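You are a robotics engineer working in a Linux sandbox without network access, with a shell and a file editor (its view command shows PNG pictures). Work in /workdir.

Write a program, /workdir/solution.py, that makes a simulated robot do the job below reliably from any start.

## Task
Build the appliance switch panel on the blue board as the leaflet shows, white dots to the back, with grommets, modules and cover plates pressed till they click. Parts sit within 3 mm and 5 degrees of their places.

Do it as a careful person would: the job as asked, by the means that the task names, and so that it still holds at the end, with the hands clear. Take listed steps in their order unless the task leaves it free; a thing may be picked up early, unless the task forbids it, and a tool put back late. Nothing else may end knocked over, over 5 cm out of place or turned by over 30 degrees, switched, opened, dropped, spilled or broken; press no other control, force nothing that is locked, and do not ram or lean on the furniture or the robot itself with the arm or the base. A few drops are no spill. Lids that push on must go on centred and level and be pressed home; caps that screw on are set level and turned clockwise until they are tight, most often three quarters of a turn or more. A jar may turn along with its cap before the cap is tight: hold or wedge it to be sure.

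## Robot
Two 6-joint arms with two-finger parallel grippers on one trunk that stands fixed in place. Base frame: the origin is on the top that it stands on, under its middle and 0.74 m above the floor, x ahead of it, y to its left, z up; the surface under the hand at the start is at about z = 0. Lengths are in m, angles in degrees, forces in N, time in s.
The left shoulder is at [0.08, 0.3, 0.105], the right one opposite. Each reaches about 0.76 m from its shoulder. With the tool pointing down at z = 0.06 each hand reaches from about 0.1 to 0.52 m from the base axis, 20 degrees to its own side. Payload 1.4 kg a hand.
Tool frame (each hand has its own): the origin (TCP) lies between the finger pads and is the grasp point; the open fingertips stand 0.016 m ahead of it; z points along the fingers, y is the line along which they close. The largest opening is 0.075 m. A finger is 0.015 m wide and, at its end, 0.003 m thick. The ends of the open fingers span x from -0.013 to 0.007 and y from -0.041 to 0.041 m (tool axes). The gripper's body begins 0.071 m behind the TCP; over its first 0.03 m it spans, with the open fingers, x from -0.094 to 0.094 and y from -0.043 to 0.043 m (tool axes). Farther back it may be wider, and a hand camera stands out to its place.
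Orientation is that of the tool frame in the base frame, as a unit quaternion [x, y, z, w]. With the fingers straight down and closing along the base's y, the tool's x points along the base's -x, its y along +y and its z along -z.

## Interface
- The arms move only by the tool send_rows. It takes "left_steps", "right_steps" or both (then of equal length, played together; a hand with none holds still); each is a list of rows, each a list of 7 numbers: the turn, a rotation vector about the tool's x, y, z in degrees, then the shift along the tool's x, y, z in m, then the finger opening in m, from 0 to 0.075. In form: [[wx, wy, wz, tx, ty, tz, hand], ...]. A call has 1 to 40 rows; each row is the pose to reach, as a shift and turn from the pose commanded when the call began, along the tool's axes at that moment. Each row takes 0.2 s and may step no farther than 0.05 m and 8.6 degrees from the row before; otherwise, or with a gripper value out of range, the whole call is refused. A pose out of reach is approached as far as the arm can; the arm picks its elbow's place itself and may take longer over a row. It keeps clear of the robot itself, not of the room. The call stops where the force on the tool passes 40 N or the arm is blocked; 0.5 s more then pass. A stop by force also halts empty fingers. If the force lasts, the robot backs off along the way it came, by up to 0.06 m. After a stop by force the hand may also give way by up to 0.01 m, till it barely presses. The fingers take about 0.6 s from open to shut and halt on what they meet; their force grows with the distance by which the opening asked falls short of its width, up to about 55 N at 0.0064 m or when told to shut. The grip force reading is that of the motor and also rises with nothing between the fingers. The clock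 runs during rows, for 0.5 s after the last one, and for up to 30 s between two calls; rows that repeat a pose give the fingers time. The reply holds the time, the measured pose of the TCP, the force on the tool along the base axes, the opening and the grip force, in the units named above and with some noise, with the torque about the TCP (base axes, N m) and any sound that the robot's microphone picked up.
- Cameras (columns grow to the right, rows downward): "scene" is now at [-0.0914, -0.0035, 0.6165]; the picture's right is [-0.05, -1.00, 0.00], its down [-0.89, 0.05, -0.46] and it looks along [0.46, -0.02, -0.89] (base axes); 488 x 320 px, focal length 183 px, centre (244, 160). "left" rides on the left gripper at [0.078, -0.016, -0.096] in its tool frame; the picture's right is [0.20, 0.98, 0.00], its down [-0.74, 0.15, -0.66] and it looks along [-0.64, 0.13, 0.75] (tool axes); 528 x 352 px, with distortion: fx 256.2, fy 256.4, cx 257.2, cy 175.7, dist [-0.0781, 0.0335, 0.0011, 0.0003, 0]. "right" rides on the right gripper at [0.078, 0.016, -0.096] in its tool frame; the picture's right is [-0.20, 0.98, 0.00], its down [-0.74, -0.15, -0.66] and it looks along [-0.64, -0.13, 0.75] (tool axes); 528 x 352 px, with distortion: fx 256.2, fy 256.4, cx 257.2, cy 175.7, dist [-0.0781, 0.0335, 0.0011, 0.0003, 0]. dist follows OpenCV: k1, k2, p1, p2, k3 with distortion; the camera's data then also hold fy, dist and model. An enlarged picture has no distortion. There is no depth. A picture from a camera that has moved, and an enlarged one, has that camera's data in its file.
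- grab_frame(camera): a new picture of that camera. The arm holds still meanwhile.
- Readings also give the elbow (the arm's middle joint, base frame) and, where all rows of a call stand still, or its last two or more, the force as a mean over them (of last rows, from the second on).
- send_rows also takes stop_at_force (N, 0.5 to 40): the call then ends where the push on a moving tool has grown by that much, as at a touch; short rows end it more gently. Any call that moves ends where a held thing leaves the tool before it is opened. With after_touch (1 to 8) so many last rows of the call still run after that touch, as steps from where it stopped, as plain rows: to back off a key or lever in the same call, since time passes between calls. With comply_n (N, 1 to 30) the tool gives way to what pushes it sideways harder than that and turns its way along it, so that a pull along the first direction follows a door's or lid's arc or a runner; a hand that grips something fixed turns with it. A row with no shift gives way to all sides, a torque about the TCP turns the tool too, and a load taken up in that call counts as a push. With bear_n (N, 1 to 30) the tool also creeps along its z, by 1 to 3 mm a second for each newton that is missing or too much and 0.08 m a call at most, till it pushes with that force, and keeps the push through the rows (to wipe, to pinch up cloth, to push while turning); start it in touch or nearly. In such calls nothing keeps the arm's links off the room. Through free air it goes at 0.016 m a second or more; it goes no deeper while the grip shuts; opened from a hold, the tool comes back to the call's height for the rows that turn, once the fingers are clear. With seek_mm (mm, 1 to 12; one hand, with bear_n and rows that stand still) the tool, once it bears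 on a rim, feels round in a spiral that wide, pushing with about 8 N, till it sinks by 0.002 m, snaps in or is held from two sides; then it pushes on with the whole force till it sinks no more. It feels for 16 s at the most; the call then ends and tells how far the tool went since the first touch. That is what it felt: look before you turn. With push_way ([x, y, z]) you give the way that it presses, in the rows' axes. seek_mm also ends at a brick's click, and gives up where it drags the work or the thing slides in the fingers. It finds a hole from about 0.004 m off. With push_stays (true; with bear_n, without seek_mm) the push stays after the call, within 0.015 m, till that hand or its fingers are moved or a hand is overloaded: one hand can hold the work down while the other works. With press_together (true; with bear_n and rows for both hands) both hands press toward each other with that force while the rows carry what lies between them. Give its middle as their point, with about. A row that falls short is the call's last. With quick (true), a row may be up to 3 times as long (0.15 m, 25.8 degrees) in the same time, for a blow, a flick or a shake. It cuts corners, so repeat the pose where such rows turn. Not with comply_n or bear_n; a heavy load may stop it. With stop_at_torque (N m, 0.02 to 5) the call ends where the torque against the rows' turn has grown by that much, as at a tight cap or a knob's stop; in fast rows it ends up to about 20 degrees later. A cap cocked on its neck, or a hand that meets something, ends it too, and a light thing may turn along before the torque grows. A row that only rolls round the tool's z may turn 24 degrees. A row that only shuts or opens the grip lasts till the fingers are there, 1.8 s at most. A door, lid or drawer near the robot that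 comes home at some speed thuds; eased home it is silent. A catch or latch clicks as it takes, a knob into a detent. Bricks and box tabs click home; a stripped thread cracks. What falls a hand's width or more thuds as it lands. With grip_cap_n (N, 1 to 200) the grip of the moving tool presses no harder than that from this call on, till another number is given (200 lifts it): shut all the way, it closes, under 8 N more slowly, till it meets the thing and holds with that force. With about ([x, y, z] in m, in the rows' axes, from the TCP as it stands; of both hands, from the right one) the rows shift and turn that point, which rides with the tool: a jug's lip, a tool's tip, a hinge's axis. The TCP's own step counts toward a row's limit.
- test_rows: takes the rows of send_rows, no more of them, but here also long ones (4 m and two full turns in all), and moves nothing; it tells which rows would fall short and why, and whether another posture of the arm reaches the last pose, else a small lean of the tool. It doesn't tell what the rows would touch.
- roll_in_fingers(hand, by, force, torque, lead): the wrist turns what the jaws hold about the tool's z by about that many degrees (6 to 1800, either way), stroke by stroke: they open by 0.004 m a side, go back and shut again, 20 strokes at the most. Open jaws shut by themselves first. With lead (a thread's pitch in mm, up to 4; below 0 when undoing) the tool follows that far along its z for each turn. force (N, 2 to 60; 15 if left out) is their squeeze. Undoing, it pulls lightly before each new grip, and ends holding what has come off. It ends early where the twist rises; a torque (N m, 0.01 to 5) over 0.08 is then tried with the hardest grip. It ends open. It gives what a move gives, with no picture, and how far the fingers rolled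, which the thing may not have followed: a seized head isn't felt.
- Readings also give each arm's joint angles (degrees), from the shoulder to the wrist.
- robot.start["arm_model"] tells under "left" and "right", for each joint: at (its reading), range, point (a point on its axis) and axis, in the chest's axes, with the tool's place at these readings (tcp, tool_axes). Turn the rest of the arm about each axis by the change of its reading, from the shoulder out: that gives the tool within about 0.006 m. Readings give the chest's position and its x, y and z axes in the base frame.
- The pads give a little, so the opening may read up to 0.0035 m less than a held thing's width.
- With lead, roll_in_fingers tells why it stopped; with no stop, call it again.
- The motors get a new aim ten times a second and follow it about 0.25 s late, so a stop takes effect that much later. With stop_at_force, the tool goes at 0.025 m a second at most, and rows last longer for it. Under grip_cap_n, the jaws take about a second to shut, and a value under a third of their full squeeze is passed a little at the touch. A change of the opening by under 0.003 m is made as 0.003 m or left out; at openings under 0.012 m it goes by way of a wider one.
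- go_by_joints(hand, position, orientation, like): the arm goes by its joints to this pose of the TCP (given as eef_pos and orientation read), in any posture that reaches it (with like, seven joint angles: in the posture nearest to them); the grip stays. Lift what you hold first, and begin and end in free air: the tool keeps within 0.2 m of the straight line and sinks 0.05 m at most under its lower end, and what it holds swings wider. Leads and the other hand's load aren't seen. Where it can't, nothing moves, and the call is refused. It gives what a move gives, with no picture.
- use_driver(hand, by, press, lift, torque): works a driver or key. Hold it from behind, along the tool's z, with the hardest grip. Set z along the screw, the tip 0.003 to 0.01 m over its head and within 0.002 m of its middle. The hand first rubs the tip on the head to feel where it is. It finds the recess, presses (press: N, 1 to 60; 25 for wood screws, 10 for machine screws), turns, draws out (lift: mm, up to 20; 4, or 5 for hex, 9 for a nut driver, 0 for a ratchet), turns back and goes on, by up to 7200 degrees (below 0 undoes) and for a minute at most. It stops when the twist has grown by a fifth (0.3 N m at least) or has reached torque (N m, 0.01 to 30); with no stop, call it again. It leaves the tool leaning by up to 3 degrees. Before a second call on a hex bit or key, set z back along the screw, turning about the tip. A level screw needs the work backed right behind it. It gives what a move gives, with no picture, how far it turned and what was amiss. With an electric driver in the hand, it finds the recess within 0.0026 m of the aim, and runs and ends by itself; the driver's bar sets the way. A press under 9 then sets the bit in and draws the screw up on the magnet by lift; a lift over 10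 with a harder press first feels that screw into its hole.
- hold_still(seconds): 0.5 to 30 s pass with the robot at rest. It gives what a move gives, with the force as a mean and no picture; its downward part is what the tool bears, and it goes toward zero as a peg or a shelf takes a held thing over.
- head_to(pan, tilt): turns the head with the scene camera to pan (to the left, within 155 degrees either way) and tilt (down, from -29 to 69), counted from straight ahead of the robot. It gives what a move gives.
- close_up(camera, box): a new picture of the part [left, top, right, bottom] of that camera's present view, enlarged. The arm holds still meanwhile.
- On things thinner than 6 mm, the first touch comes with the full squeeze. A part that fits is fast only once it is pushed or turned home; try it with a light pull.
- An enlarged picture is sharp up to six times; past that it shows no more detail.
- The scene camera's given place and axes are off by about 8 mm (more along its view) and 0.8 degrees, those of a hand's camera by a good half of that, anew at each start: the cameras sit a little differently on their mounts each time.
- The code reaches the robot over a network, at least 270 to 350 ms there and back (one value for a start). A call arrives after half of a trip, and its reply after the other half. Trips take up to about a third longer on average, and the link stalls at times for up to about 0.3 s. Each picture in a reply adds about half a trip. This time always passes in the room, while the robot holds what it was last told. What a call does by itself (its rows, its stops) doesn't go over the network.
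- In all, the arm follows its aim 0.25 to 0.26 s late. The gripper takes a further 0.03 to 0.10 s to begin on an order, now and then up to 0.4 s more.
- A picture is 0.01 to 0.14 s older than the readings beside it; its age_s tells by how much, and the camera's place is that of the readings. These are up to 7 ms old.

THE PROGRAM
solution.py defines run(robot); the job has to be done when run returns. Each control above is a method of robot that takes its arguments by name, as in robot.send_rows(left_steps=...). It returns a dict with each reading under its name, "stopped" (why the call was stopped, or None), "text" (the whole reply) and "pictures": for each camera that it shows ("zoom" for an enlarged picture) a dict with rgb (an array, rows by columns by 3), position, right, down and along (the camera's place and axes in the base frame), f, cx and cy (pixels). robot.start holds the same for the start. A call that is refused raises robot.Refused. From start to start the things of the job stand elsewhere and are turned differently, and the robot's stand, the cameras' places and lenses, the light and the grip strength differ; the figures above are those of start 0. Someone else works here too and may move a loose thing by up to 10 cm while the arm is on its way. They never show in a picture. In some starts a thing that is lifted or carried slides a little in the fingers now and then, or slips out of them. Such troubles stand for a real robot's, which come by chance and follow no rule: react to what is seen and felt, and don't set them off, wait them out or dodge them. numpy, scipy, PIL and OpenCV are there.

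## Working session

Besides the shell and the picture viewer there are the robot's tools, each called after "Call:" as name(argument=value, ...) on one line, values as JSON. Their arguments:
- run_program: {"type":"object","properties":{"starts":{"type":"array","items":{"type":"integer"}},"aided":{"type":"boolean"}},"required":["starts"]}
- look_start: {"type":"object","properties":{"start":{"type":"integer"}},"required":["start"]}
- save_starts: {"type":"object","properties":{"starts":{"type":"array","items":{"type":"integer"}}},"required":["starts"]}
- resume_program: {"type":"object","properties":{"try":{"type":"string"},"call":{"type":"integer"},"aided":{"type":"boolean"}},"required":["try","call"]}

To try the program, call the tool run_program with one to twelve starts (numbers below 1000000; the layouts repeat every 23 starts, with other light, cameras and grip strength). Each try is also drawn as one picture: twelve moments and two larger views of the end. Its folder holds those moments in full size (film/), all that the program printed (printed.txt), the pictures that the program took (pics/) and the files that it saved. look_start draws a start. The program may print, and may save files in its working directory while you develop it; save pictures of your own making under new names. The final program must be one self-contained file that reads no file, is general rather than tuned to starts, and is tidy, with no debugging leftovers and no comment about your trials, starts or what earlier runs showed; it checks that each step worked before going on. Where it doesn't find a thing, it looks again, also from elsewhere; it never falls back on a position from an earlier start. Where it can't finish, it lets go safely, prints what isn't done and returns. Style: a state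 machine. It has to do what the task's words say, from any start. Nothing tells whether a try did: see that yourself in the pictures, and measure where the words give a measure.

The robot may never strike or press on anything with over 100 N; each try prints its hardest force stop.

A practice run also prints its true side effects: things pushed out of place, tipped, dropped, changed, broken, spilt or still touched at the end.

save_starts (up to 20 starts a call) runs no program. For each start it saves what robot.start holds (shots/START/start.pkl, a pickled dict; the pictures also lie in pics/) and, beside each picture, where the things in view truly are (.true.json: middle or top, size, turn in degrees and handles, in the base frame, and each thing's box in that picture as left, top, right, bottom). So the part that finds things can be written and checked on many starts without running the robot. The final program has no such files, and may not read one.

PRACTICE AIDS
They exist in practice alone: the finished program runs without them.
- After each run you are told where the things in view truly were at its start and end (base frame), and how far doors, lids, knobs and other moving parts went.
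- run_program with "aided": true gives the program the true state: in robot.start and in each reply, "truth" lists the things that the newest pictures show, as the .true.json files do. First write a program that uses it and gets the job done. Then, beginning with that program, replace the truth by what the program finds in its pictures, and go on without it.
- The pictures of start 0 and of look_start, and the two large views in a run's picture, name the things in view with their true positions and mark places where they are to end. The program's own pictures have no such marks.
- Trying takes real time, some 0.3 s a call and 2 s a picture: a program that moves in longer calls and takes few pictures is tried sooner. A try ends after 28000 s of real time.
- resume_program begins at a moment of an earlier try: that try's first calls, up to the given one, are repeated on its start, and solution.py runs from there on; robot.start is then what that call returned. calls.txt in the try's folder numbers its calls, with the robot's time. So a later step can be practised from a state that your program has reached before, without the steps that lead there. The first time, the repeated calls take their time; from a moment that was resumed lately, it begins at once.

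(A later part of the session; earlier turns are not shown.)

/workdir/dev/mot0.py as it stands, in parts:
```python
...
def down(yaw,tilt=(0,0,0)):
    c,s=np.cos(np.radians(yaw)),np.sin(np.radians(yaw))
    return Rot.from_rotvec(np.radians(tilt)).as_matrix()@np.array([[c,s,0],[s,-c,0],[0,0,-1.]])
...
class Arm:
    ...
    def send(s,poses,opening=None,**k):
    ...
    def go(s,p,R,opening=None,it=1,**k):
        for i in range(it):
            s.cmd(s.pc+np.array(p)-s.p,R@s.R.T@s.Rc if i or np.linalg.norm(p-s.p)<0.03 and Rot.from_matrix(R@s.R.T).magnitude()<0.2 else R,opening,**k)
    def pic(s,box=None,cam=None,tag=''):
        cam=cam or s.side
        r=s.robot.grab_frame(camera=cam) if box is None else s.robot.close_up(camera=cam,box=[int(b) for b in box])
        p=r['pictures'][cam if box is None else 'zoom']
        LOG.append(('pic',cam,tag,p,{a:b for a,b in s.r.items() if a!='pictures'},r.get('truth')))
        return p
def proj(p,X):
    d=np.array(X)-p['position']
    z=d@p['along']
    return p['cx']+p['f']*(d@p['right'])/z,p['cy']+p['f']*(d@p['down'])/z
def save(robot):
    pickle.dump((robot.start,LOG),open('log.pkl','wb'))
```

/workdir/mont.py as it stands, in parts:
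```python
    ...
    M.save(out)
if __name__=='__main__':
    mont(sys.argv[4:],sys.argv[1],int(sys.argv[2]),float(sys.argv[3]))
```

View /workdir/pics/m.png

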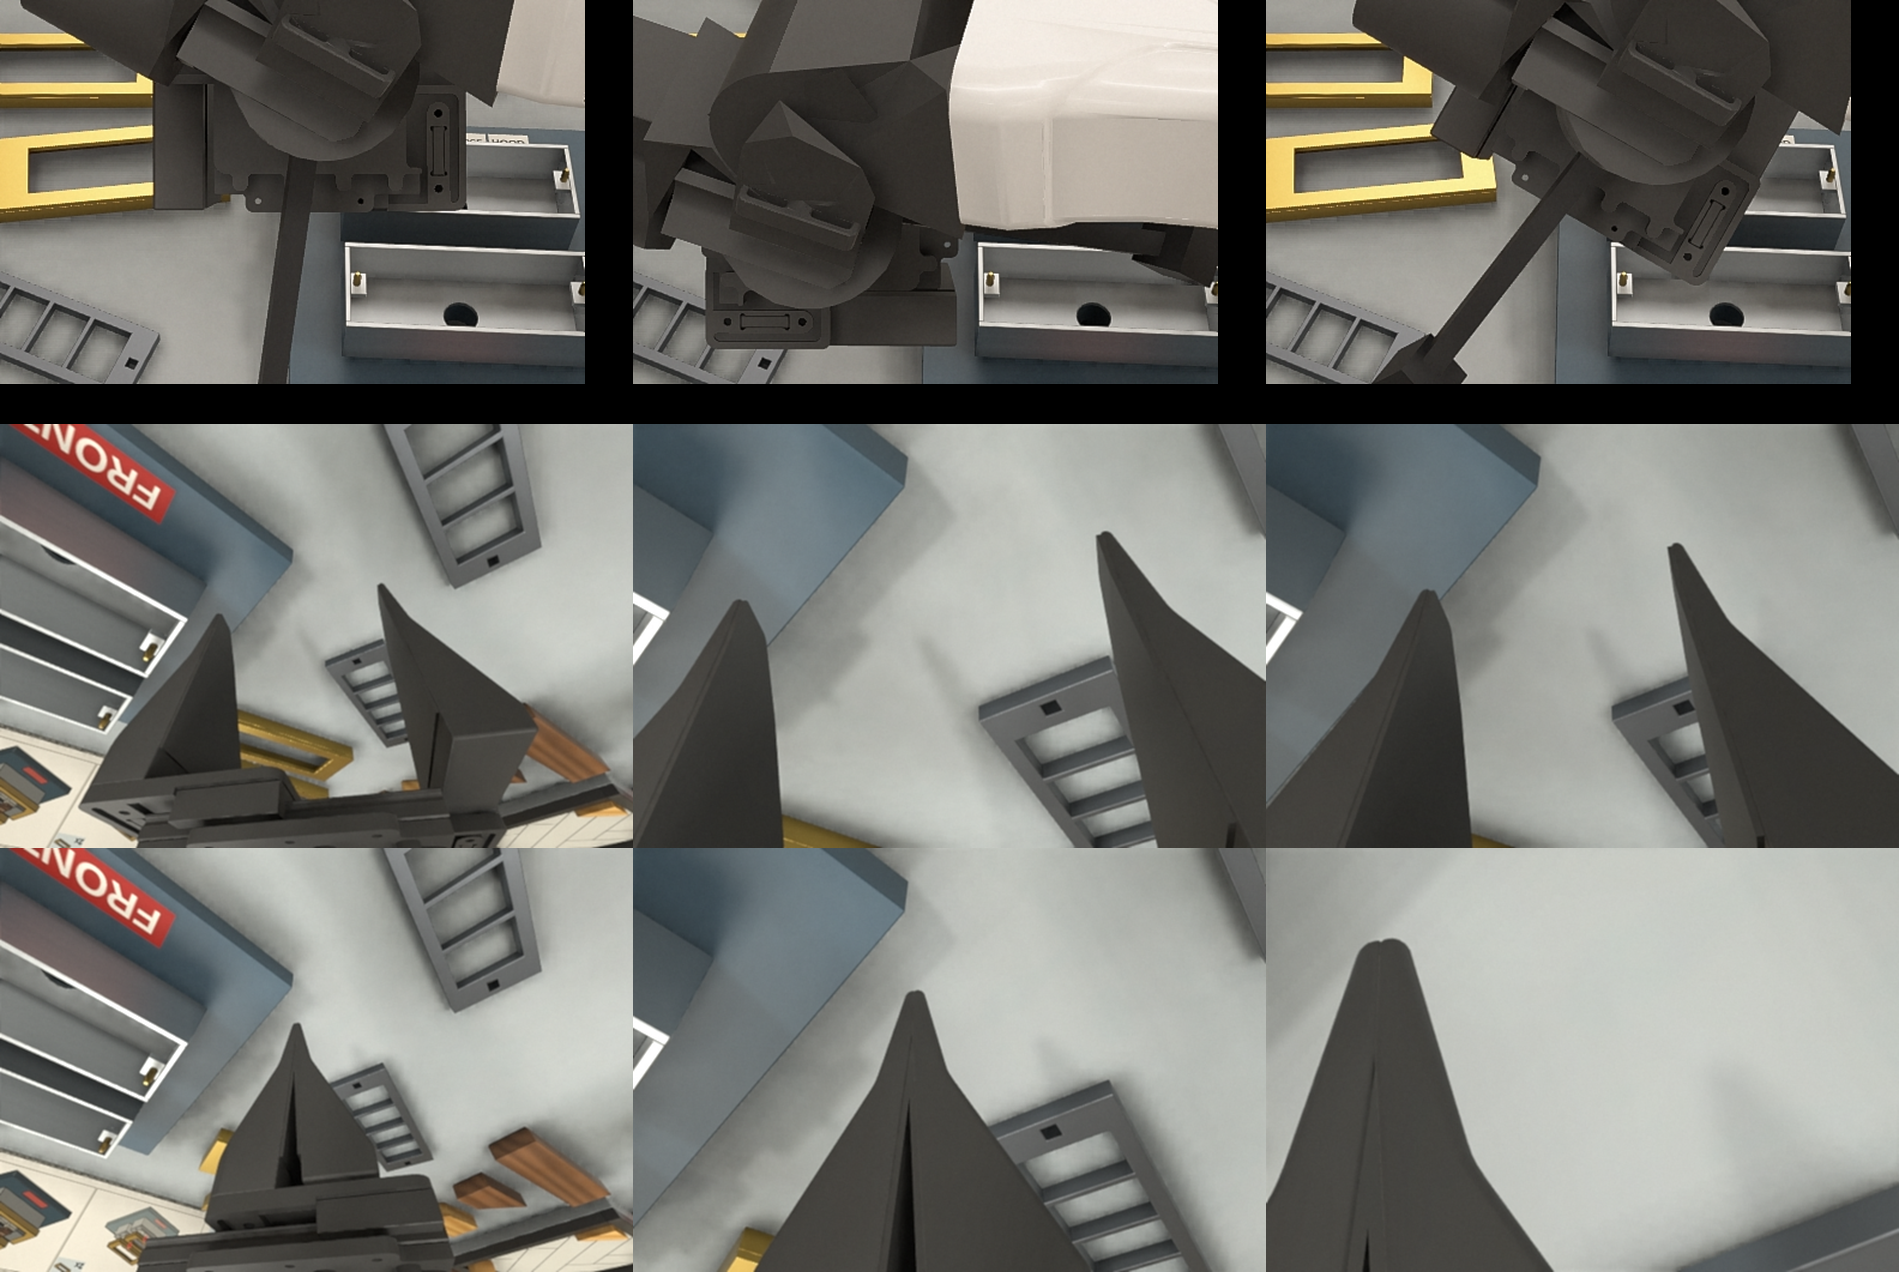

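```bash
cd /workdir; cat > dev/vis0.py <<'EOF'
import numpy as np, cv2
from scipy.spatial.transform import Rotation as Rot
def frame(R=None,p=(0,0,0)):
    T=np.eye(4); T[:3,3]=p
    if R is not None: T[:3,:3]=R
    return T
def flat(x,y,yaw,z=0): return frame(Rot.from_euler('z',yaw,degrees=True).as_matrix(),(x,y,z))
def twist(v): return frame(Rot.from_rotvec(v[:3]).as_matrix(),v[3:])
inv=np.linalg.inv
def tr(T,P): return P@T[:3,:3].T+T[:3,3]
class Shape:
    def __init__(s): s.E=[];s.S=[];s.tag=[]
    def line(s,a,b,tag=''): s.E.append([a,b]);s.tag.append(tag);return s
    def rect(s,w,l,z,x=0,y=0,tag=''):
        c=[(x+i*w/2,y+j*l/2,z) for i,j in((-1,-1),(1,-1),(1,1),(-1,1))]
        for i in range(4): s.line(c[i-1],c[i],tag)
        return s
    def posts(s,w,l,z0,z1,x=0,y=0,tag=''):
        for i in(-1,1):
            for j in(-1,1): s.line((x+i*w/2,y+j*l/2,z0),(x+i*w/2,y+j*l/2,z1),tag)
        return s
    def ring(s,d,z,x=0,y=0,tag='',n=32):
        a=np.arange(n)*2*np.pi/n; r=d/2*(1+(np.pi/n)**2/3)
        c=np.c_[x+r*np.cos(a),y+r*np.sin(a),z+0*a]
        for i in range(n): s.line(c[i-1],c[i],tag)
        return s
    def solid(s,w,l,z0,z1,x=0,y=0):
        s.S.append((np.r_[np.eye(3),-np.eye(3)],np.array([x+w/2,y+l/2,z1,w/2-x,l/2-y,-z0])));return s
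    def cyl(s,d,z0,z1,x=0,y=0,n=24):
        a=np.arange(n)*2*np.pi/n
        A=np.r_[np.c_[np.cos(a),np.sin(a),0*a],[[0,0,1],[0,0,-1]]]
        s.S.append((A,np.r_[d/2*.99+A[:n,:2]@[x,y],z1,-z0]));return s
    def block(s,w,l,z0,z1,x=0,y=0,tag=''):
        return s.rect(w,l,z0,x,y,tag+'b').rect(w,l,z1,x,y,tag+'t').posts(w,l,z0,z1,x,y,tag+'p').solid(w,l,z0,z1,x,y)
    def walls(s,w,l,wi,li,z0,z1,x=0,y=0):
        for i in(-1,1):
            s.solid((w-wi)/2,l,z0,z1,x+i*(w+wi)/4,y); s.solid(w,(l-li)/2,z0,z1,x,y+i*(l+li)/4)
        return s
    def done(s):
        s.E=np.array(s.E,float)*1e-3; s.S=[(A,b*1e-3) for A,b in s.S]; s.tag=np.array(s.tag); return s
def hidden(P,eye,solids):
    h=np.zeros(len(P),bool); D=eye-P
    for A,b in solids:
        num=b-1.2e-4-P@A.T; den=D@A.T
        with np.errstate(all='ignore'): t=num/den
        lo=np.where(den<0,t,0).max(1); hi=np.where(den>0,t,1).min(1)
        h|=(np.maximum(lo,0)<np.minimum(hi,1))
    return h
class View:
    def __init__(s,p):
        s.rgb=p['rgb']; s.f=p['f']; s.c=np.array([p['cx'],p['cy']])-0.5
        U,_,V=np.linalg.svd(np.c_[p['right'],p['down'],p['along']]); s.T=frame(U@V,p['position'])
        s.img=cv2.GaussianBlur(np.sqrt(s.rgb.astype(np.float32)+8)*16,(0,0),0.7)
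        s.size=np.array(s.rgb.shape[1::-1])
    def px(s,Pc): return s.c+s.f*Pc[...,:2]/np.maximum(Pc[...,2:],1e-3)
    def sample(s,M,shape,gap=5):
        a,b=tr(M,shape.E[:,0]),tr(M,shape.E[:,1])
        L=np.linalg.norm(s.px(a)-s.px(b),axis=1)
        n=np.clip(np.round(L/gap),1,150).astype(int)*(np.minimum(a[:,2],b[:,2])>0.02)
        e=np.repeat(np.arange(len(n)),n); t=(np.arange(len(e))-np.repeat(np.cumsum(n)-n,n)+.5)/n[e]
        u=s.px(a[e]+(b-a)[e]*t[:,None]); ok=((u>3)&(u<s.size-4)).all(1)
        return e[ok],t[ok]
    def normals(s,M,shape,e,t):
        a,b=tr(M,shape.E[e,0]),tr(M,shape.E[e,1]); P=a+(b-a)*t[:,None]
        u=s.px(P); d=s.px(P+(b-a)*1e-3)-u; d/=np.linalg.norm(d,axis=1,keepdims=True)+1e-12
        return P,u,np.c_[-d[:,1],d[:,0]]
    def edges(s,u,n,reach):
        k=np.arange(-reach-1,reach+1.1,0.5); tan=n[:,::-1]*[1,-1]
        pr=0
        for o in(-1.5,0,1.5):
            g=((u+o*tan)[:,None]+k[None,:,None]*n[:,None]).astype(np.float32)
            pr=pr+cv2.remap(s.img,g[...,0],g[...,1],cv2.INTER_CUBIC,borderMode=cv2.BORDER_REPLICATE)/3
        g=np.sqrt(((pr[:,2:]-pr[:,:-2])**2).mean(2))
        l,m,r=g[:,:-2],g[:,1:-1],g[:,2:]
        peak=(m>l)&(m>=r)
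        off=k[2:-2]+0.25*(l-r)/np.minimum(l+r-2*m,-1e-6)*peak
        st=m*peak; i=np.argsort(-st,1)[:,:5]
        return np.take_along_axis(off,i,1),np.take_along_axis(st,i,1)
    def grad(s,blur):
        gx=cv2.Sobel(s.img,cv2.CV_32F,1,0)/8; gy=cv2.Sobel(s.img,cv2.CV_32F,0,1)/8
        out=[]
        for a in np.arange(8)*np.pi/8:
            al=np.sqrt(((gx*np.cos(a)+gy*np.sin(a))**2).mean(2)); ac=np.sqrt(((gy*np.cos(a)-gx*np.sin(a))**2).mean(2))
            g=np.maximum(al-1.2*ac,0).astype(np.float32); g=g/(g+4)
            out.append(cv2.GaussianBlur(g,(0,0),blur))
        return np.array(out)
def score_map(G,u,n,R):
    Gp=np.pad(G,((0,0),(R,R),(R,R))); S=np.zeros((2*R+1,2*R+1),np.float32)
    b=np.round(np.arctan2(n[:,1],n[:,0])/(np.pi/8)).astype(int)%8
    for (x,y),k in zip(np.round(u).astype(int),b): S+=Gp[k,y:y+2*R+1,x:x+2*R+1]
    return S/max(len(u),1)
def visible(view,Tc,items,i,gap=5):
    shape,T=items[i]; M=inv(Tc)@T
    e,t=view.sample(M,shape,gap)
    P=tr(T,shape.E[e,0]+(shape.E[e,1]-shape.E[e,0])*t[:,None]); h=np.zeros(len(e),bool)
    if len(e):
        for sh,To in items:
            Ti=inv(To); h|=hidden(tr(Ti,P),tr(Ti,Tc[:3,3]),sh.S)
    return e[~h],t[~h]
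def overlay(view,Tc,items,k=2,gap=3):
    im=cv2.resize(view.rgb,None,fx=k,fy=k,interpolation=cv2.INTER_CUBIC)
    for i,(sh,T) in enumerate(items):
        if not len(sh.E): continue
        e,t=visible(view,Tc,items,i,gap)
        _,u,_=view.normals(inv(Tc)@T,sh,e,t)
        for x,y in np.round((u+.5)*k-.5).astype(int): im[y,x]=(255,0,255); im[y,x+1]=(0,255,0)
    return im
EOF
cat > dev/mod0.py <<'EOF'
from vis0 import *
D0=dict(bt=16,bw=140,bl=50,bh=56,wall=2,by0=-30,by1=40,floor=18,hole=18,pinx=63,lugw=10,lugl=12,lugz=55,pin=4,
 lx=0,ly=-90,lw=70,ll=24,tw=26,tl=16,ty=85,tp=28,
 yw=140,yl=50,yh=8,ww=24,wl=36,pitch=28,sq=6,sqx=63,
 mbw=23,mbl=35,mbh=22,mfw=27,mfl=42,mfh=25,mhw=24,mhl=36,mhh=33,mrw=20,mrl=32,mrh=37,dot=7,doty=9,fh=35,fcw=14,fcl=24,fcz=18,
 cw=19,cl=29,ch=22,cz=12,cbw=13,cbl=23,gd=27,gh=15,gz=6,gs=18,gi=11,
 kw=152,kl=59,kh=16,kww=112,kwl=38,kt=3)
class O:
    def __init__(s,d): s.__dict__.update(d)
def models(D):
    d=O(D); M={}
    s=Shape().block(200,220,0,d.bt,tag='pl')
    for y in(d.by0,d.by1):
        wi,li=d.bw-2*d.wall,d.bl-2*d.wall
        s.rect(d.bw,d.bl,d.bh,y=y,tag='rimo').rect(wi,li,d.bh,y=y,tag='rimi').rect(d.bw,d.bl,d.bt,y=y,tag='foot').posts(d.bw,d.bl,d.bt,d.bh,y=y,tag='post')
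        s.walls(d.bw,d.bl,wi,li,d.bt,d.bh,y=y).ring(d.hole,d.floor,y=y,tag='hole')
    s.rect(d.lw,d.ll,d.bt,d.lx,d.ly,tag='front')
    for i in range(4): s.rect(d.tw,d.tl,d.bt,(i-1.5)*d.tp,d.ty,tag='tags')
    M['board']=s
    s=Shape().rect(d.yw,d.yl,0,tag='b').rect(d.yw,d.yl,d.yh,tag='t').posts(d.yw,d.yl,0,d.yh,tag='p').walls(d.yw,d.yl,3*d.pitch+d.ww,d.wl,0,d.yh)
    for i in range(4): s.rect(d.ww,d.wl,d.yh,(i-1.5)*d.pitch,tag='wt').rect(d.ww,d.wl,0,(i-1.5)*d.pitch,tag='wb')
    for i in range(3): s.solid(d.pitch-d.ww,d.wl+1,0,d.yh,(i-1)*d.pitch)
    for i in(-1,1): s.rect(d.sq,d.sq,d.yh,i*d.sqx,tag='sq')
    M['yoke']=s
    def base(): return Shape().block(d.mbw,d.mbl,0,d.mbh,tag='body').block(d.mfw,d.mfl,d.mbh,d.mfh,tag='fl')
    M['switch']=base().block(d.mhw,d.mhl,d.mfh,d.mhh,tag='head').block(d.mrw,d.mrl,d.mhh,d.mrh,tag='rock').ring(d.dot,d.mrh,y=d.doty,tag='dot',n=16)
    M['fuse']=base().block(d.mhw,d.mhl,d.mfh,d.fh,tag='head').rect(d.fcw,d.fcl,d.fh,tag='cav')
    M['blank']=base().block(d.mhw,d.mhl,d.mfh,d.fh,tag='head')
    M['carrier']=Shape().block(d.cbw,d.cbl,0,d.cz,tag='body').block(d.cw,d.cl,d.cz,d.ch,tag='cap')
    M['grommet']=Shape().ring(d.gd,d.gh,tag='top').ring(d.gd,d.gz,tag='low').ring(d.gs,0,tag='foot').ring(d.gi,d.gh,tag='in').cyl(d.gd,d.gz,d.gh).cyl(d.gs,0,d.gz)
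    M['cover']=Shape().rect(d.kw,d.kl,0,tag='b').rect(d.kw,d.kl,d.kh,tag='t').posts(d.kw,d.kl,0,d.kh,tag='p').rect(d.kww,d.kwl,d.kh,tag='wt').rect(d.kww,d.kwl,d.kh-d.kt,tag='wb').walls(d.kw,d.kl,d.kww,d.kwl,d.kh-d.kt,d.kh).walls(d.kw,d.kl,d.kw-4,d.kl-4,0,d.kh)
    return {k:v.done() for k,v in M.items()}
def kind(n):
    for k in('board','yoke','switch','carrier','fuse','blank','grommet','cover'):
        if k in n: return k
def hand_solid(op):
    from scipy.spatial import ConvexHull
    s=Shape()
    for sg in(-1,1):
        P=np.array([(x,sg*(op*500+y),z) for z,xs,ys in((19,(-8,5),(-1.5,4)),(-5,(-14,12),(-1.5,9)),(-70,(-35,35),(-3,30))) for x in xs for y in ys])
        q=ConvexHull(P).equations; s.S.append((q[:,:3],-q[:,3]))
    s.solid(90,130,-110,-60)
    s.done(); s.E=np.zeros((0,2,3)); return s
EOF
cat > dev/cal1.py <<'EOF'
import sys,pickle,json; sys.path.insert(0,'/workdir/dev')
from mod0 import *
from PIL import Image
st,LOG=pickle.load(open('/workdir/runs/008_start0/log.pkl','rb'))
th=json.load(open('/workdir/shots/0/pics/000_scene.true.json'))['things']
th.append(dict(name='white fuse module',centre=[0.327,-0.492,0],yaw=-93))
objs=[(kind(t['name']),flat(*t['centre'][:2],t['yaw'])) for t in th]
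groups=[]
for l in LOG:
    if l[0]=='pic' and l[2].startswith('cal'):
        if l[2]=='cal_full': groups.append(dict(views=[],r=l[4]))
        groups[-1]['views'].append(View(l[3]))
M=models(D0)
ims=[]
for g in groups:
    v=g['views'][0]; r=g['r']
    tool=frame(Rot.from_quat(r['right_orientation']).as_matrix(),r['right_eef_pos']); g['hand']=inv(v.T)@tool; g['tool']=tool
    G=v.grad(2.0); best=(0,)
    for roll in np.arange(-6,6.1,1.5):
        Tc=v.T@twist([0,0,np.radians(roll),0,0,0])
        items=[(M[k],T) for k,T in objs]+[(hand_solid(.075),Tc@g['hand'])]
        U=[];N=[]
        for i,(sh,T) in enumerate(items[:-1]):
            e,t=visible(v,Tc,items,i); _,u,n=v.normals(inv(Tc)@T,sh,e,t);U.append(u);N.append(n)
        S=score_map(G,np.concatenate(U),np.concatenate(N),35)
        j=np.unravel_index(S.argmax(),S.shape)
        if S.max()>best[0]: best=(S.max(),roll,j[1]-35,j[0]-35,Tc)
    print(best[:4])
    g['T']=best[4]@twist([best[3]/v.f*.85,-best[2]/v.f*.85,0,0,0,0])
    ims.append(overlay(v,g['T'],[(M[k],T) for k,T in objs]+[(hand_solid(.075),g['T']@g['hand'])],k=2,gap=2))
pickle.dump((objs,groups),open('/workdir/dev/cal1.pkl','wb'))
Image.fromarray(np.vstack([np.hstack(ims[0:2]),np.hstack([ims[4],ims[9]])])).save('/workdir/pics/m.png')
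EOF
python3 dev/cal1.py
```

```text
(np.float32(0.32483926), np.float64(3.0), np.int64(1), np.int64(9))
(np.float32(0.33398023), np.float64(1.5), np.int64(2), np.int64(3))
(np.float32(0.31362906), np.float64(1.5), np.int64(-11), np.int64(-3))
(np.float32(0.3263052), np.float64(3.0), np.int64(-2), np.int64(11))
(np.float32(0.31027627), np.float64(3.0), np.int64(-5), np.int64(5))
(np.float32(0.33740246), np.float64(3.0), np.int64(-4), np.int64(8))
(np.float32(0.30560544), np.float64(0.0), np.int64(-2), np.int64(5))
(np.float32(0.34194276), np.float64(1.5), np.int64(11), np.int64(10))
(np.float32(0.3009885), np.float64(3.0), np.int64(5), np.int64(10))
(np.float32(0.32854673), np.float64(1.5), np.int64(6), np.int64(8))
```

View /workdir/pics/m.png

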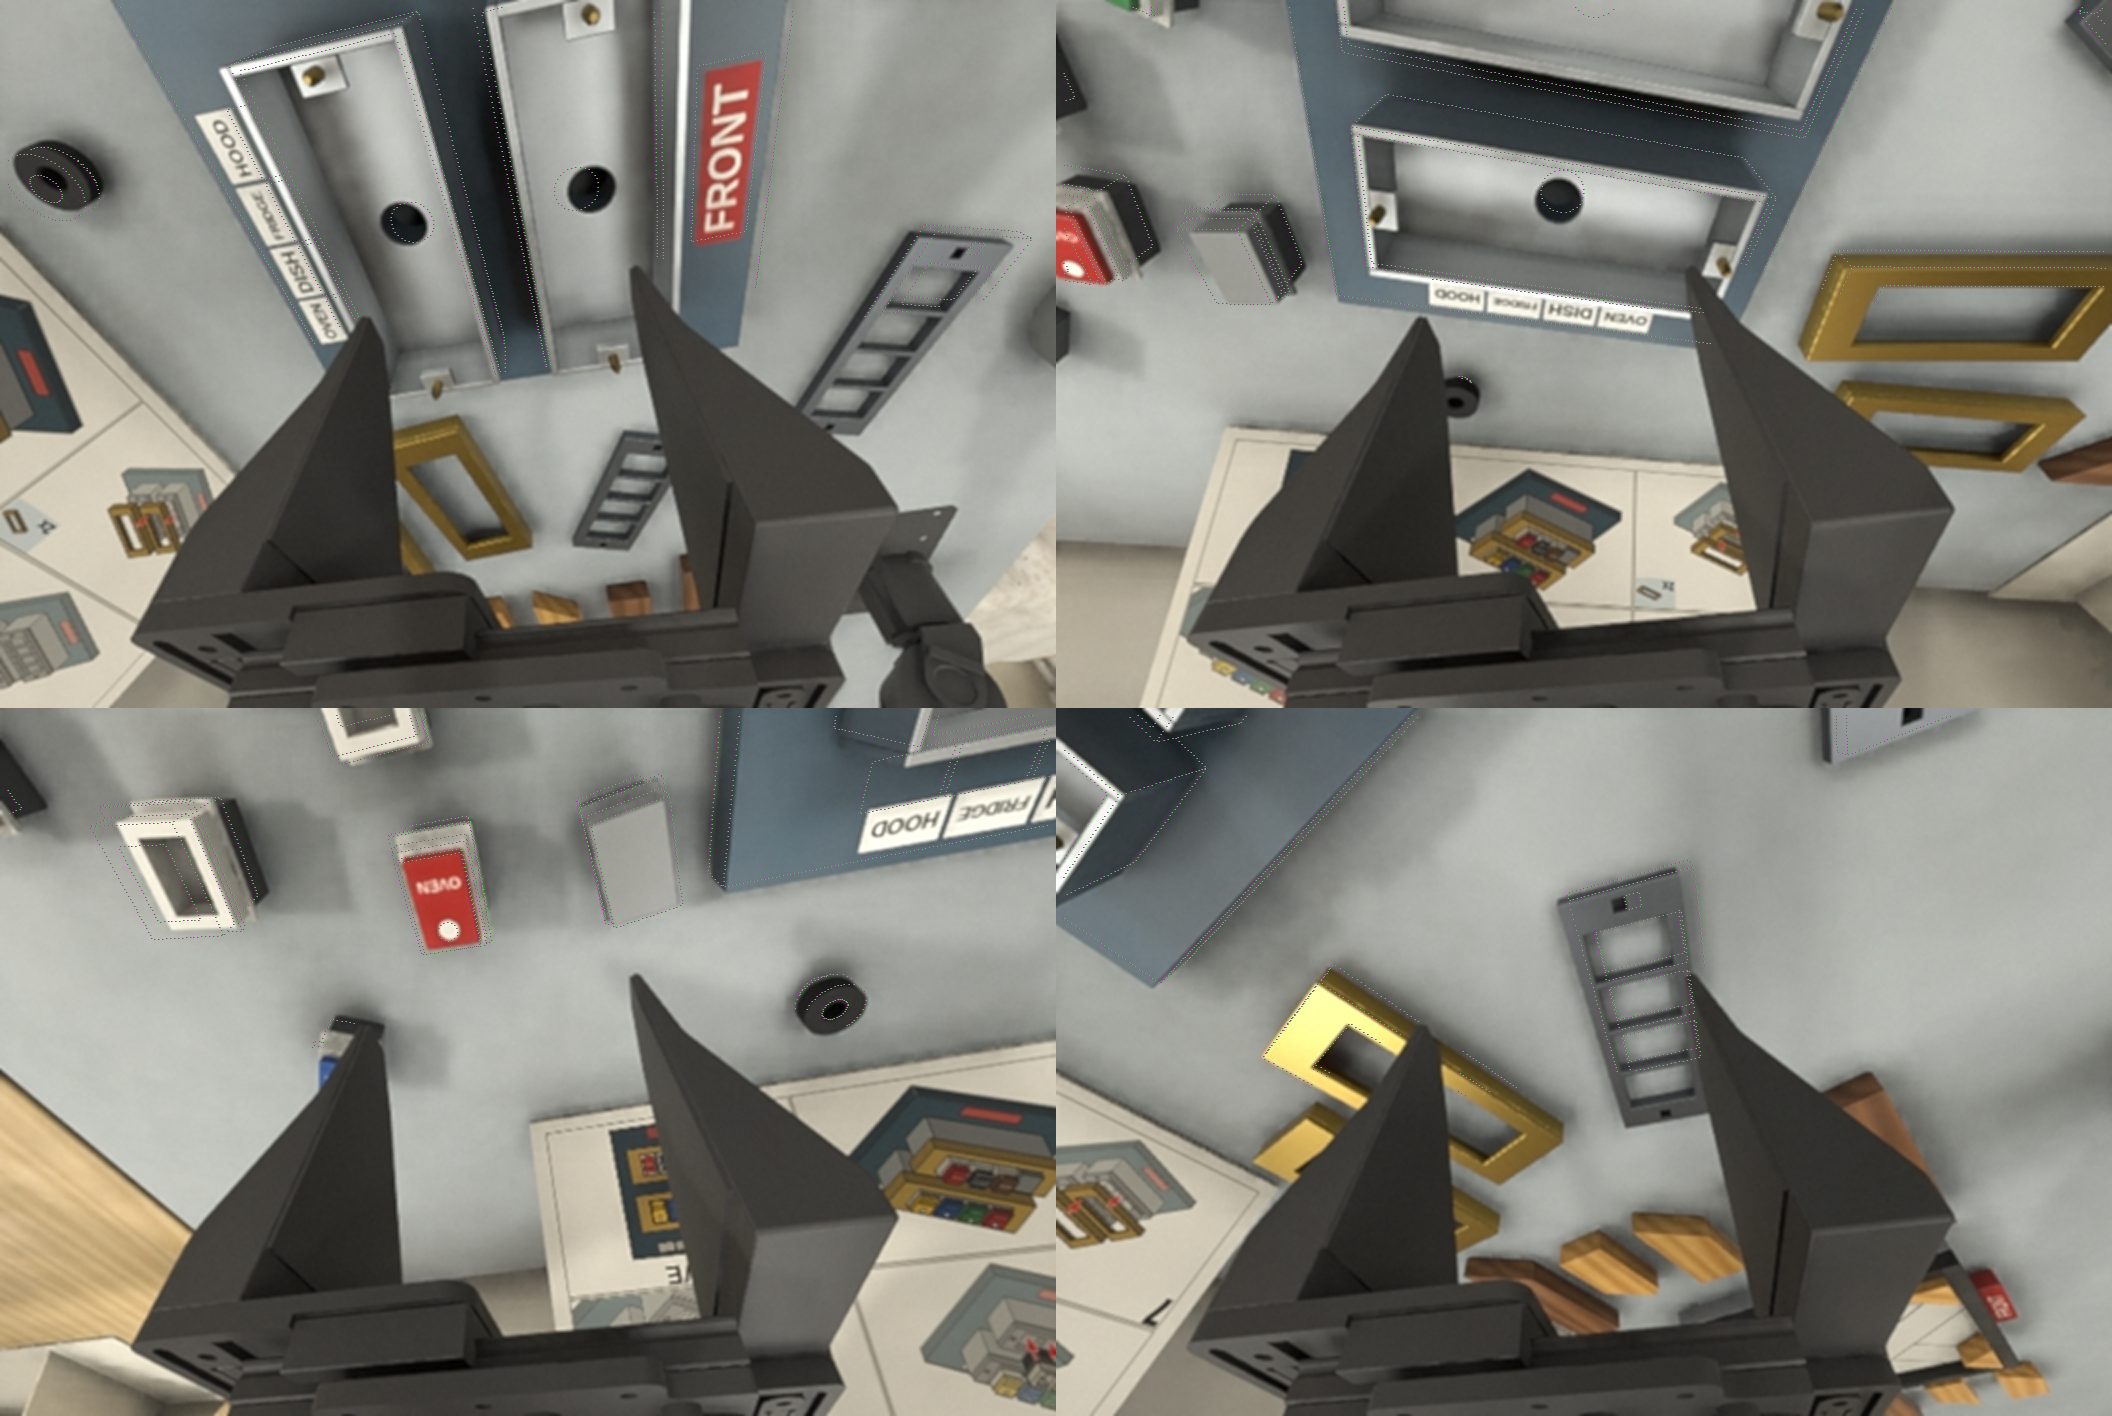

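```bash
cd /workdir; sed -i 's/s.solid(90,130,-110,-60)/s.solid(70,110,-110,-68)/; s/(-70,(-35,35),(-3,30))/(-70,(-28,28),(-3,24))/' dev/mod0.py
cat > dev/ba.py <<'EOF'
import sys,pickle,json; sys.path.insert(0,'/workdir/dev')
from mod0 import *
from PIL import Image
def ba(objs,groups,D,free,sched,models=models,prior=2.0,skip=(),verbose=True):
    keys=list(free); nD=len(keys); nO=len(objs); N=nD+3*nO+6*len(groups)
    Dp=dict(D); T0=[T.copy() for k,T in objs]
    for sig_mm,usefull,dimsfree in sched:
        M=models(D); dM=[models({**D,k:D[k]+1}) for k in keys]
        obs=[]
        for gi,g in enumerate(groups):
            items=[(M[k],T) for k,T in objs]+[(hand_solid(g.get('op',.075)),g['T']@g['hand'])]
            for v in g['views'][(0 if usefull or len(g['views'])==1 else 1):]:
                for oi,(k,T) in enumerate(objs):
                    if np.linalg.norm(T[:3,3]-g['T'][:3,3])>0.36: continue
                    e,t=visible(v,g['T'],items,oi,6)
                    ok=np.array([(k,x) not in skip for x in M[k].tag[e]],bool); e,t=e[ok],t[ok]
                    if len(e)<10: continue
                    P,u,n=v.normals(inv(g['T'])@T,M[k],e,t); s=max(sig_mm*1e-3*v.f/P[:,2].mean(),0.5)
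                    off,st=v.edges(u,n,int(3*s+2))
                    dP=np.array([(m[k].E[e,0]+(m[k].E[e,1]-m[k].E[e,0])*t[:,None])-(M[k].E[e,0]+(M[k].E[e,1]-M[k].E[e,0])*t[:,None]) for m in dM]) if nD else np.zeros((0,len(e),3))
                    Mo=inv(g['T'])@T
                    a=np.c_[n*v.f/P[:,2:],-(n*P[:,:2]).sum(1)*v.f/P[:,2]**2]
                    J=np.zeros((len(e),N)); ao=a@Mo[:3,:3]; Po=tr(inv(Mo),P)
                    if dimsfree: J[:,:nD]=(dP*ao).sum(2).T
                    J[:,nD+3*oi:nD+3*oi+3]=np.c_[ao[:,:2],np.cross(Po,ao)[:,2]]
                    J[:,nD+3*nO+6*gi:][:,:6]=-np.c_[np.cross(P,a),a]
                    obs.append((J,off,st,np.full(len(e),s),np.array([k+':'+x for x in M[k].tag[e]]),P[:,2]/v.f*1e3))
        J,off,st,s,tag,mm=[np.concatenate(x) for x in zip(*obs)]
        pw=np.r_[np.full(nD,1/prior),np.tile([1/4e-4,1/4e-4,1/np.radians(.4)],nO),np.tile([10,10,10,50,50,50],len(groups))]
        x0=np.r_[[Dp[k]-D[k] for k in keys],np.concatenate([np.r_[(inv(T)@t0)[:2,3],(inv(T)@t0)[1,0]] for (k,T),t0 in zip(objs,T0)]),np.zeros(6*len(groups))]
        x=np.zeros(N)
        for it in range(6):
            r=off-(J@x)[:,None]; w=st/(st+4)*np.exp(-.5*(r/s[:,None])**2); w/=w.sum(1,keepdims=True)+0.15
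            W=w.sum(1)/np.maximum(s,1)**2/4; y=(w*off).sum(1)/(w.sum(1)+1e-9)
            H=J.T@(J*W[:,None])+np.diag(pw**2); x=np.linalg.solve(H,J.T@(W*y)+pw**2*x0)
        for i,k in enumerate(keys): D[k]+=x[i]*dimsfree
        for oi in range(nO): d=x[nD+3*oi:][:3]; objs[oi]=(objs[oi][0],objs[oi][1]@twist([0,0,d[2],d[0],d[1],0]))
        for gi,g in enumerate(groups): g['T']=g['T']@twist(x[nD+3*nO+6*gi:][:6])
        res=y-J@x
        if verbose: print(sig_mm,len(y),round(w.sum(1).mean(),3),round(np.sqrt((w.sum(1)*res**2).sum()/w.sum()),3))
    sd=np.sqrt(np.diag(np.linalg.inv(H)))
    print(' '.join(f'{k}={D[k]:.2f}({sd[i]:.2f})' for i,k in enumerate(keys)))
    ws=w.sum(1); sb=(w*st).sum(1)/(ws+1e-9)
    print(' '.join(f'{t}:{ws[tag==t].mean():.2f}/{np.median(sb[tag==t]):.0f}' for t in np.unique(tag)))
    return D
if __name__=='__main__':
    objs,groups=pickle.load(open('/workdir/dev/cal1.pkl','rb'))
    D=dict(D0); D.update(ty=98,by0=-33,by1=42,kww=108)
    free=[k for k in D if k not in('yw','yl','yh','kw','kl','kh','pinx','lugw','lugl','lugz','pin','fcz')]
    D=ba(objs,groups,D,free,[(3,1,0),(2,1,0),(2,1,0),(1.5,1,1),(1.2,1,1),(1,1,1),(.8,0,1),(.6,0,1),(.5,0,1),(.4,0,1),(.3,0,1)])
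    pickle.dump((objs,groups,D),open('/workdir/dev/cal2.pkl','wb'))
    for g in groups:
        E=inv(g['views'][0].T)@g['T']; print(np.round(np.degrees(Rot.from_matrix(g['T'][:3,:3]@g['views'][0].T[:3,:3].T).as_rotvec()),2),np.round((g['T'][:3,3]-g['views'][0].T[:3,3])*1e3,1))
EOF
time python3 dev/ba.py
```

```text
3 23312 0.883 3.285
2 23473 0.866 2.134
2 23341 0.867 2.139
1.5 23347 0.856 1.172
1.2 23542 0.843 0.901
1 23768 0.828 0.788
0.8 18285 0.82 0.744
0.6 18370 0.789 0.654
0.5 18728 0.768 0.619
0.4 18778 0.736 0.587
0.3 18794 0.686 0.547
bt=17.82(0.10) bw=139.08(0.06) bl=51.47(0.03) bh=53.74(0.10) wall=0.01(0.02) by0=-36.28(0.06) by1=42.04(0.05) floor=19.59(0.19) hole=20.13(0.11) lx=2.43(0.13) ly=-93.88(0.07) lw=66.57(0.25) ll=20.65(0.11) tw=27.59(0.13) tl=15.01(0.10) ty=96.49(0.07) tp=27.84(0.06) ww=25.42(0.08) wl=36.44(0.10) pitch=28.01(0.04) sq=6.06(0.19) sqx=63.56(0.14) mbw=23.92(0.08) mbl=34.62(0.12) mbh=18.08(0.13) mfw=27.13(0.06) mfl=42.41(0.08) mfh=18.18(0.13) mhw=23.80(0.05) mhl=35.69(0.07) mhh=27.76(0.16) mrw=19.91(0.07) mrl=31.81(0.10) mrh=34.17(0.15) dot=7.26(0.13) doty=9.11(0.10) fh=32.10(0.13) fcw=15.21(0.12) fcl=26.18(0.15) cw=18.22(0.14) cl=26.11(0.18) ch=17.90(0.21) cz=9.67(0.27) cbw=14.88(0.29) cbl=22.68(0.36) gd=26.69(0.30) gh=11.91(0.34) gz=3.60(0.49) gs=20.47(0.90) gi=9.54(0.33) kww=114.26(0.56) kwl=40.14(0.38) kt=0.18(1.08)
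blank:bodyb:0.71/12 blank:bodyp:0.55/7 blank:bodyt:0.72/8 blank:flb:0.68/11 blank:flp:0.50/6 blank:flt:0.69/11 blank:headb:0.59/5 blank:headp:0.52/3 blank:headt:0.74/7 board:foot:0.52/2 board:front:0.63/11 board:hole:0.54/21 board:plb:0.65/6 board:plp:0.72/18 board:plt:0.72/11 board:post:0.51/3 board:rimi:0.74/22 board:rimo:0.74/23 board:tags:0.68/28 carrier:bodyb:0.47/3 carrier:bodyp:0.39/1 carrier:capb:0.54/4 carrier:capp:0.37/1 carrier:capt:0.56/10 cover:b:0.72/12 cover:p:0.51/2 cover:t:0.71/10 cover:wb:0.39/27 cover:wt:0.72/16 fuse:bodyb:0.72/13 fuse:bodyp:0.69/9 fuse:bodyt:0.56/4 fuse:cav:0.85/27 fuse:flb:0.80/21 fuse:flp:0.62/6 fuse:flt:0.80/20 fuse:headb:0.61/5 fuse:headp:0.75/7 fuse:headt:0.84/19 grommet:foot:0.49/16 grommet:in:0.66/18 grommet:low:0.58/16 grommet:top:0.64/16 switch:bodyb:0.77/11 switch:bodyp:0.59/6 switch:bodyt:0.63/5 switch:dot:0.72/33 switch:flb:0.77/20 switch:flp:0.56/7 switch:flt:0.77/20 switch:headb:0.62/5 switch:headp:0.62/5 switch:headt:0.70/6 switch:rockb:0.74/18 switch:rockp:0.60/17 switch:rockt:0.77/13 yoke:b:0.73/11 yoke:p:0.62/14 yoke:sq:0.72/25 yoke:t:0.71/9 yoke:wb:0.71/9 yoke:wt:0.74/12
[-0.66  3.75 -1.67] [ 5.8 -5.9  3.2]
[-0.39  1.74 -2.02] [1.6 5.1 2.9]
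[-0.27 -1.   -0.85] [ 3.7  2.7 -2.4]
[-1.11  2.92 -1.36] [ 5.5 -7.  -0.4]
[ 0.81  0.97 -1.74] [0.4 6.2 3.4]
[-0.36  1.14 -2.02] [-7.5 -1.3  2.6]
[ 1.   0.3 -1.8] [9.2 0.9 2.5]
[ 0.06 -1.52 -2.74] [-7.2 -7.3 -6.2]
[-1.75  0.3  -1.84] [-5.8 -0.3  3.6]
[-1.73  0.89 -1.42] [-5.3  1.9  4.6]
real	0m21.998s
user	0m25.002s
sys	0m0.708s
```

```bash
cd /workdir; cat >> dev/vis0.py <<'EOF'
def fit(view,items,i,sched,prior=(0.05,0.02)):
    """items are in the camera frame"""
    items=list(items); shape,M=items[i]; M0=M.copy(); I=np.eye(4)
    pw=np.r_[[1/prior[0]]*3,[1/prior[1]]*3]
    for sig in sched:
        items[i]=(shape,M); e,t=visible(view,I,items,i,5)
        P,u,n=view.normals(M,shape,e,t); s=max(sig*1e-3*view.f/P[:,2].mean(),0.5)
        off,st=view.edges(u,n,int(3*s+2))
        a=np.c_[n*view.f/P[:,2:],-(n*P[:,:2]).sum(1)*view.f/P[:,2]**2]@M[:3,:3]
        J=np.c_[np.cross(tr(inv(M),P),a),a]; E=inv(M)@M0; x0=np.r_[Rot.from_matrix(E[:3,:3]).as_rotvec(),E[:3,3]]; x=np.zeros(6)
        for it in range(5):
            r=off-(J@x)[:,None]; w=st/(st+4)*np.exp(-.5*(r/s)**2); w/=w.sum(1,keepdims=True)+0.15
            W=w.sum(1)/max(s,1)**2/4; y=(w*off).sum(1)/(w.sum(1)+1e-9)
            x=np.linalg.solve(J.T@(J*W[:,None])+np.diag(pw**2),J.T@(W*y)+pw**2*x0)
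        M=M@twist(x)
    return M,w.sum(1).mean()
def search(view,items,i,yaws,R):
    items=list(items); shape,M0=items[i]; G=view.grad(1.5); best=(0,M0)
    for yaw in yaws:
        M=M0@flat(0,0,yaw); items[i]=(shape,M); e,t=visible(view,np.eye(4),items,i,4)
        P,u,n=view.normals(M,shape,e,t); S=score_map(G,u,n,R); j=np.unravel_index(S.argmax(),S.shape)
        if S.max()>best[0]:
            c=P.mean(0); ray=np.r_[(view.px(c)+[j[1]-R,j[0]-R]-view.c)/view.f,1]; up=M[:3,2]
            best=(S.max(),frame(None,ray*(up@c)/(up@ray)-c)@M)
    return best[1]
EOF
cat > solution.py <<'EOF'
import sys; sys.path.insert(0,'/workdir/dev')
from mot0 import *
from mod0 import *
def run(robot):
    A=Arm(robot,'right'); L=Arm(robot,'left')
    D=dict(D0); D.update(mbh=21,mfh=23,mhh=31,mbw=24,cl=28,cw=18.5)
    M=models(D)
    def tool(): return frame(A.R,A.p)
    def side(tag,yaws):
        for yaw in yaws:
            A.go([0.27,-0.03,0.13],down(yaw),it=2)
            p=L.pic(tag='x'); u,v=proj(p,A.p+[0,0,-0.012]); L.pic([u-60,v-40,u+60,v+40],tag=tag)
    def pick(k,x,y,yaw,z,psi):
        A.go([x,y,0.12],down(psi),opening=0.06)
        A.go([x,y,0.085],down(psi),it=2)
        T=flat(x,y,yaw)
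        for i in range(2):
            v=View(A.pic([114,20,414,220],tag='pick'))
            items=[(M[k],inv(v.T)@T),(hand_solid(0.06),inv(v.T)@tool())]
            items[0]=(M[k],search(v,items,0,[-6,-3,0,3,6],40))
            Mo,sc=fit(v,items,0,[1.5,1,.7,.5],(0.03,0.01)); T=v.T@Mo
            print(k,sc,T[:3,3],T[:3,2])
            G=T@frame(down(psi-yaw),[0,0,z])
            A.go(G[:3,3]+T[:3,2]*(0.045 if i==0 else 0.02),G[:3,:3],it=2)
        A.go(G[:3,3],G[:3,:3],it=2); at=(A.p.copy(),A.R.copy())
        A.pic([164,110,364,240],tag='pre')
        A.send([(A.pc,A.Rc)]*5,opening=0.0,grip_cap_n=25); print(A.r['right_opening'],A.r['right_grip_force'])
        A.go(A.p+[0,0,0.1],A.R); A.pic([164,110,364,240],tag='held')
        return at
    def put(at):
        A.go(at[0]+[0,0,0.1],at[1]); A.go(at[0]+[0,0,0.02],at[1],it=2); A.go(at[0],at[1]); A.send([(A.pc,A.Rc)]*3,opening=0.06); A.go(at[0]+[0,0,0.1],at[1])
    try:
        L.go([0.3,0.2,0.2],down(150))
        L.go([0.27,0.075,0.12],down(90)@Rot.from_euler('y',-49,degrees=True).as_matrix(),it=2); print(L.p,L.q)
        A.go([0.3,-0.2,0.15],down(200))
        A.send([(A.pc,A.Rc)]*3,opening=0.03); side('finger',[180,270])
        at=pick('switch',0.401,-0.344,-95,0.045,265); side('switch',[180,270]); put(at)
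        at=pick('carrier',0.227,-0.284,-89,0.028,271); side('carrier',[180,270]); put(at)
        at=pick('grommet',0.5,-0.19,-88,0.022,200); side('grommet',[270]); put(at)
    finally: save(robot)
EOF
```

```text
(no output)
```

Call:
run_program(starts=[0])

```text
start 0: the program crashed; ended at 27 s after 17 calls; force stops 0; side effects: none; picture: runs/009_start0/film.png
truly, at the start (base frame, m): blue mounting board middle [0.323, -0.138, 0.033], turned -93.0 degrees; grid yoke middle [0.131, 0.005, 0.004], turned -109.0 degrees; grid yoke middle [0.287, 0.116, 0.004], turned -114.0 degrees; brown fuse carrier middle [0.158, -0.27, 0.011], turned -90.0 degrees; black fuse carrier middle [0.151, -0.201, 0.011], turned -94.0 degrees; red fuse carrier middle [0.227, -0.284, 0.011], turned -89.0 degrees; brass cover plate middle [0.406, 0.078, 0.008], turned -84.0 degrees; cable grommet middle [0.5, -0.19, 0.008], turned -88.0 degrees; brass cover plate middle [0.496, 0.121, 0.008], turned -90.0 degrees; red switch module middle [0.401, -0.344, 0.019], turned -95.0 degrees; green switch module middle [0.293, -0.283, 0.019], turned -110.0 degrees; blue switch module middle [0.475, -0.418, 0.019], turned -118.0 degrees; yellow switch module middle [0.286, -0.397, 0.019], turned -88.0 degrees; grey blank module middle [0.405, -0.278, 0.018], turned -84.0 degrees; white fuse module middle [0.336, -0.347, 0.018], turned -92.0 degrees; white fuse module middle [0.373, -0.428, 0.018], turned -101.0 degrees
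truly, at the end (base frame, m): blue mounting board middle [0.323, -0.138, 0.033], turned -93.0 degrees; grid yoke middle [0.131, 0.005, 0.004], turned -109.0 degrees; grid yoke middle [0.287, 0.116, 0.004], turned -114.0 degrees; brown fuse carrier middle [0.158, -0.27, 0.011], turned -90.0 degrees; black fuse carrier middle [0.151, -0.201, 0.011], turned -94.0 degrees; red fuse carrier middle [0.227, -0.284, 0.011], turned -89.0 degrees; cable grommet middle [0.123, -0.366, 0.008], turned -76.0 degrees; brass cover plate middle [0.406, 0.078, 0.008], turned -84.0 degrees; cable grommet middle [0.5, -0.19, 0.008], turned -88.0 degrees; brass cover plate middle [0.496, 0.121, 0.008], turned -90.0 degrees; red switch module middle [0.401, -0.344, 0.019], turned -95.0 degrees; green switch module middle [0.293, -0.283, 0.019], turned -110.0 degrees; blue switch module middle [0.475, -0.418, 0.019], turned -118.0 degrees; yellow switch module middle [0.286, -0.397, 0.019], turned -88.0 degrees; grey blank module middle [0.405, -0.278, 0.018], turned -84.0 degrees; white fuse module middle [0.336, -0.347, 0.018], turned -92.0 degrees
[0.2678 0.07   0.1202] [ 32.7 -13.4   0.  125.5  36.2  50.4 -46.1]
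/workdir/dev/vis0.py:114: RuntimeWarning: Mean of empty slice.
  P,u,n=view.normals(M,shape,e,t); s=max(sig*1e-3*view.f/P[:,2].mean(),0.5)
  ret = ret.dtype.type(ret / rcount)
Traceback (most recent call last):
  File "solution.py", line 37, in run
    at=pick('switch',0.401,-0.344,-95,0.045,265); side('switch',[180,270]); put(at)
  File "solution.py", line 21, in pick
    Mo,sc=fit(v,items,0,[1.5,1,.7,.5],(0.03,0.01)); T=v.T@Mo
          ~~~^^^^^^^^^^^^^^^^^^^^^^^^^^^^^^^^^^^^^
  File "/workdir/dev/vis0.py", line 115, in fit
    off,st=view.edges(u,n,int(3*s+2))
                          ~~~^^^^^^^
ValueError: cannot convert float NaN to integer
```

```bash
cd /workdir; cat > dev/show.py <<'EOF'
import sys,pickle,glob,numpy as np
from PIL import Image
d=sys.argv[1] if sys.argv[1]!='last' else sorted(glob.glob('/workdir/runs/*'))[-1]
st,LOG=pickle.load(open(d+'/log.pkl','rb'))
tags=sys.argv[4:]; cols=int(sys.argv[2]); k=float(sys.argv[3])
ims=[Image.fromarray(l[3]['rgb']).resize((int(528*k),int(352*k)),Image.LANCZOS) for l in LOG if l[0]=='pic' and l[2] in tags]
w,h=ims[0].size; M=Image.new('RGB',(w*cols,h*((len(ims)+cols-1)//cols)))
for i,m in enumerate(ims): M.paste(m,(i%cols*w,i//cols*h))
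M.save('/workdir/pics/m.png'); print(len(ims))
EOF
python3 dev/show.py last 4 0.95 finger switch carrier grommet held
```

```text
2
```

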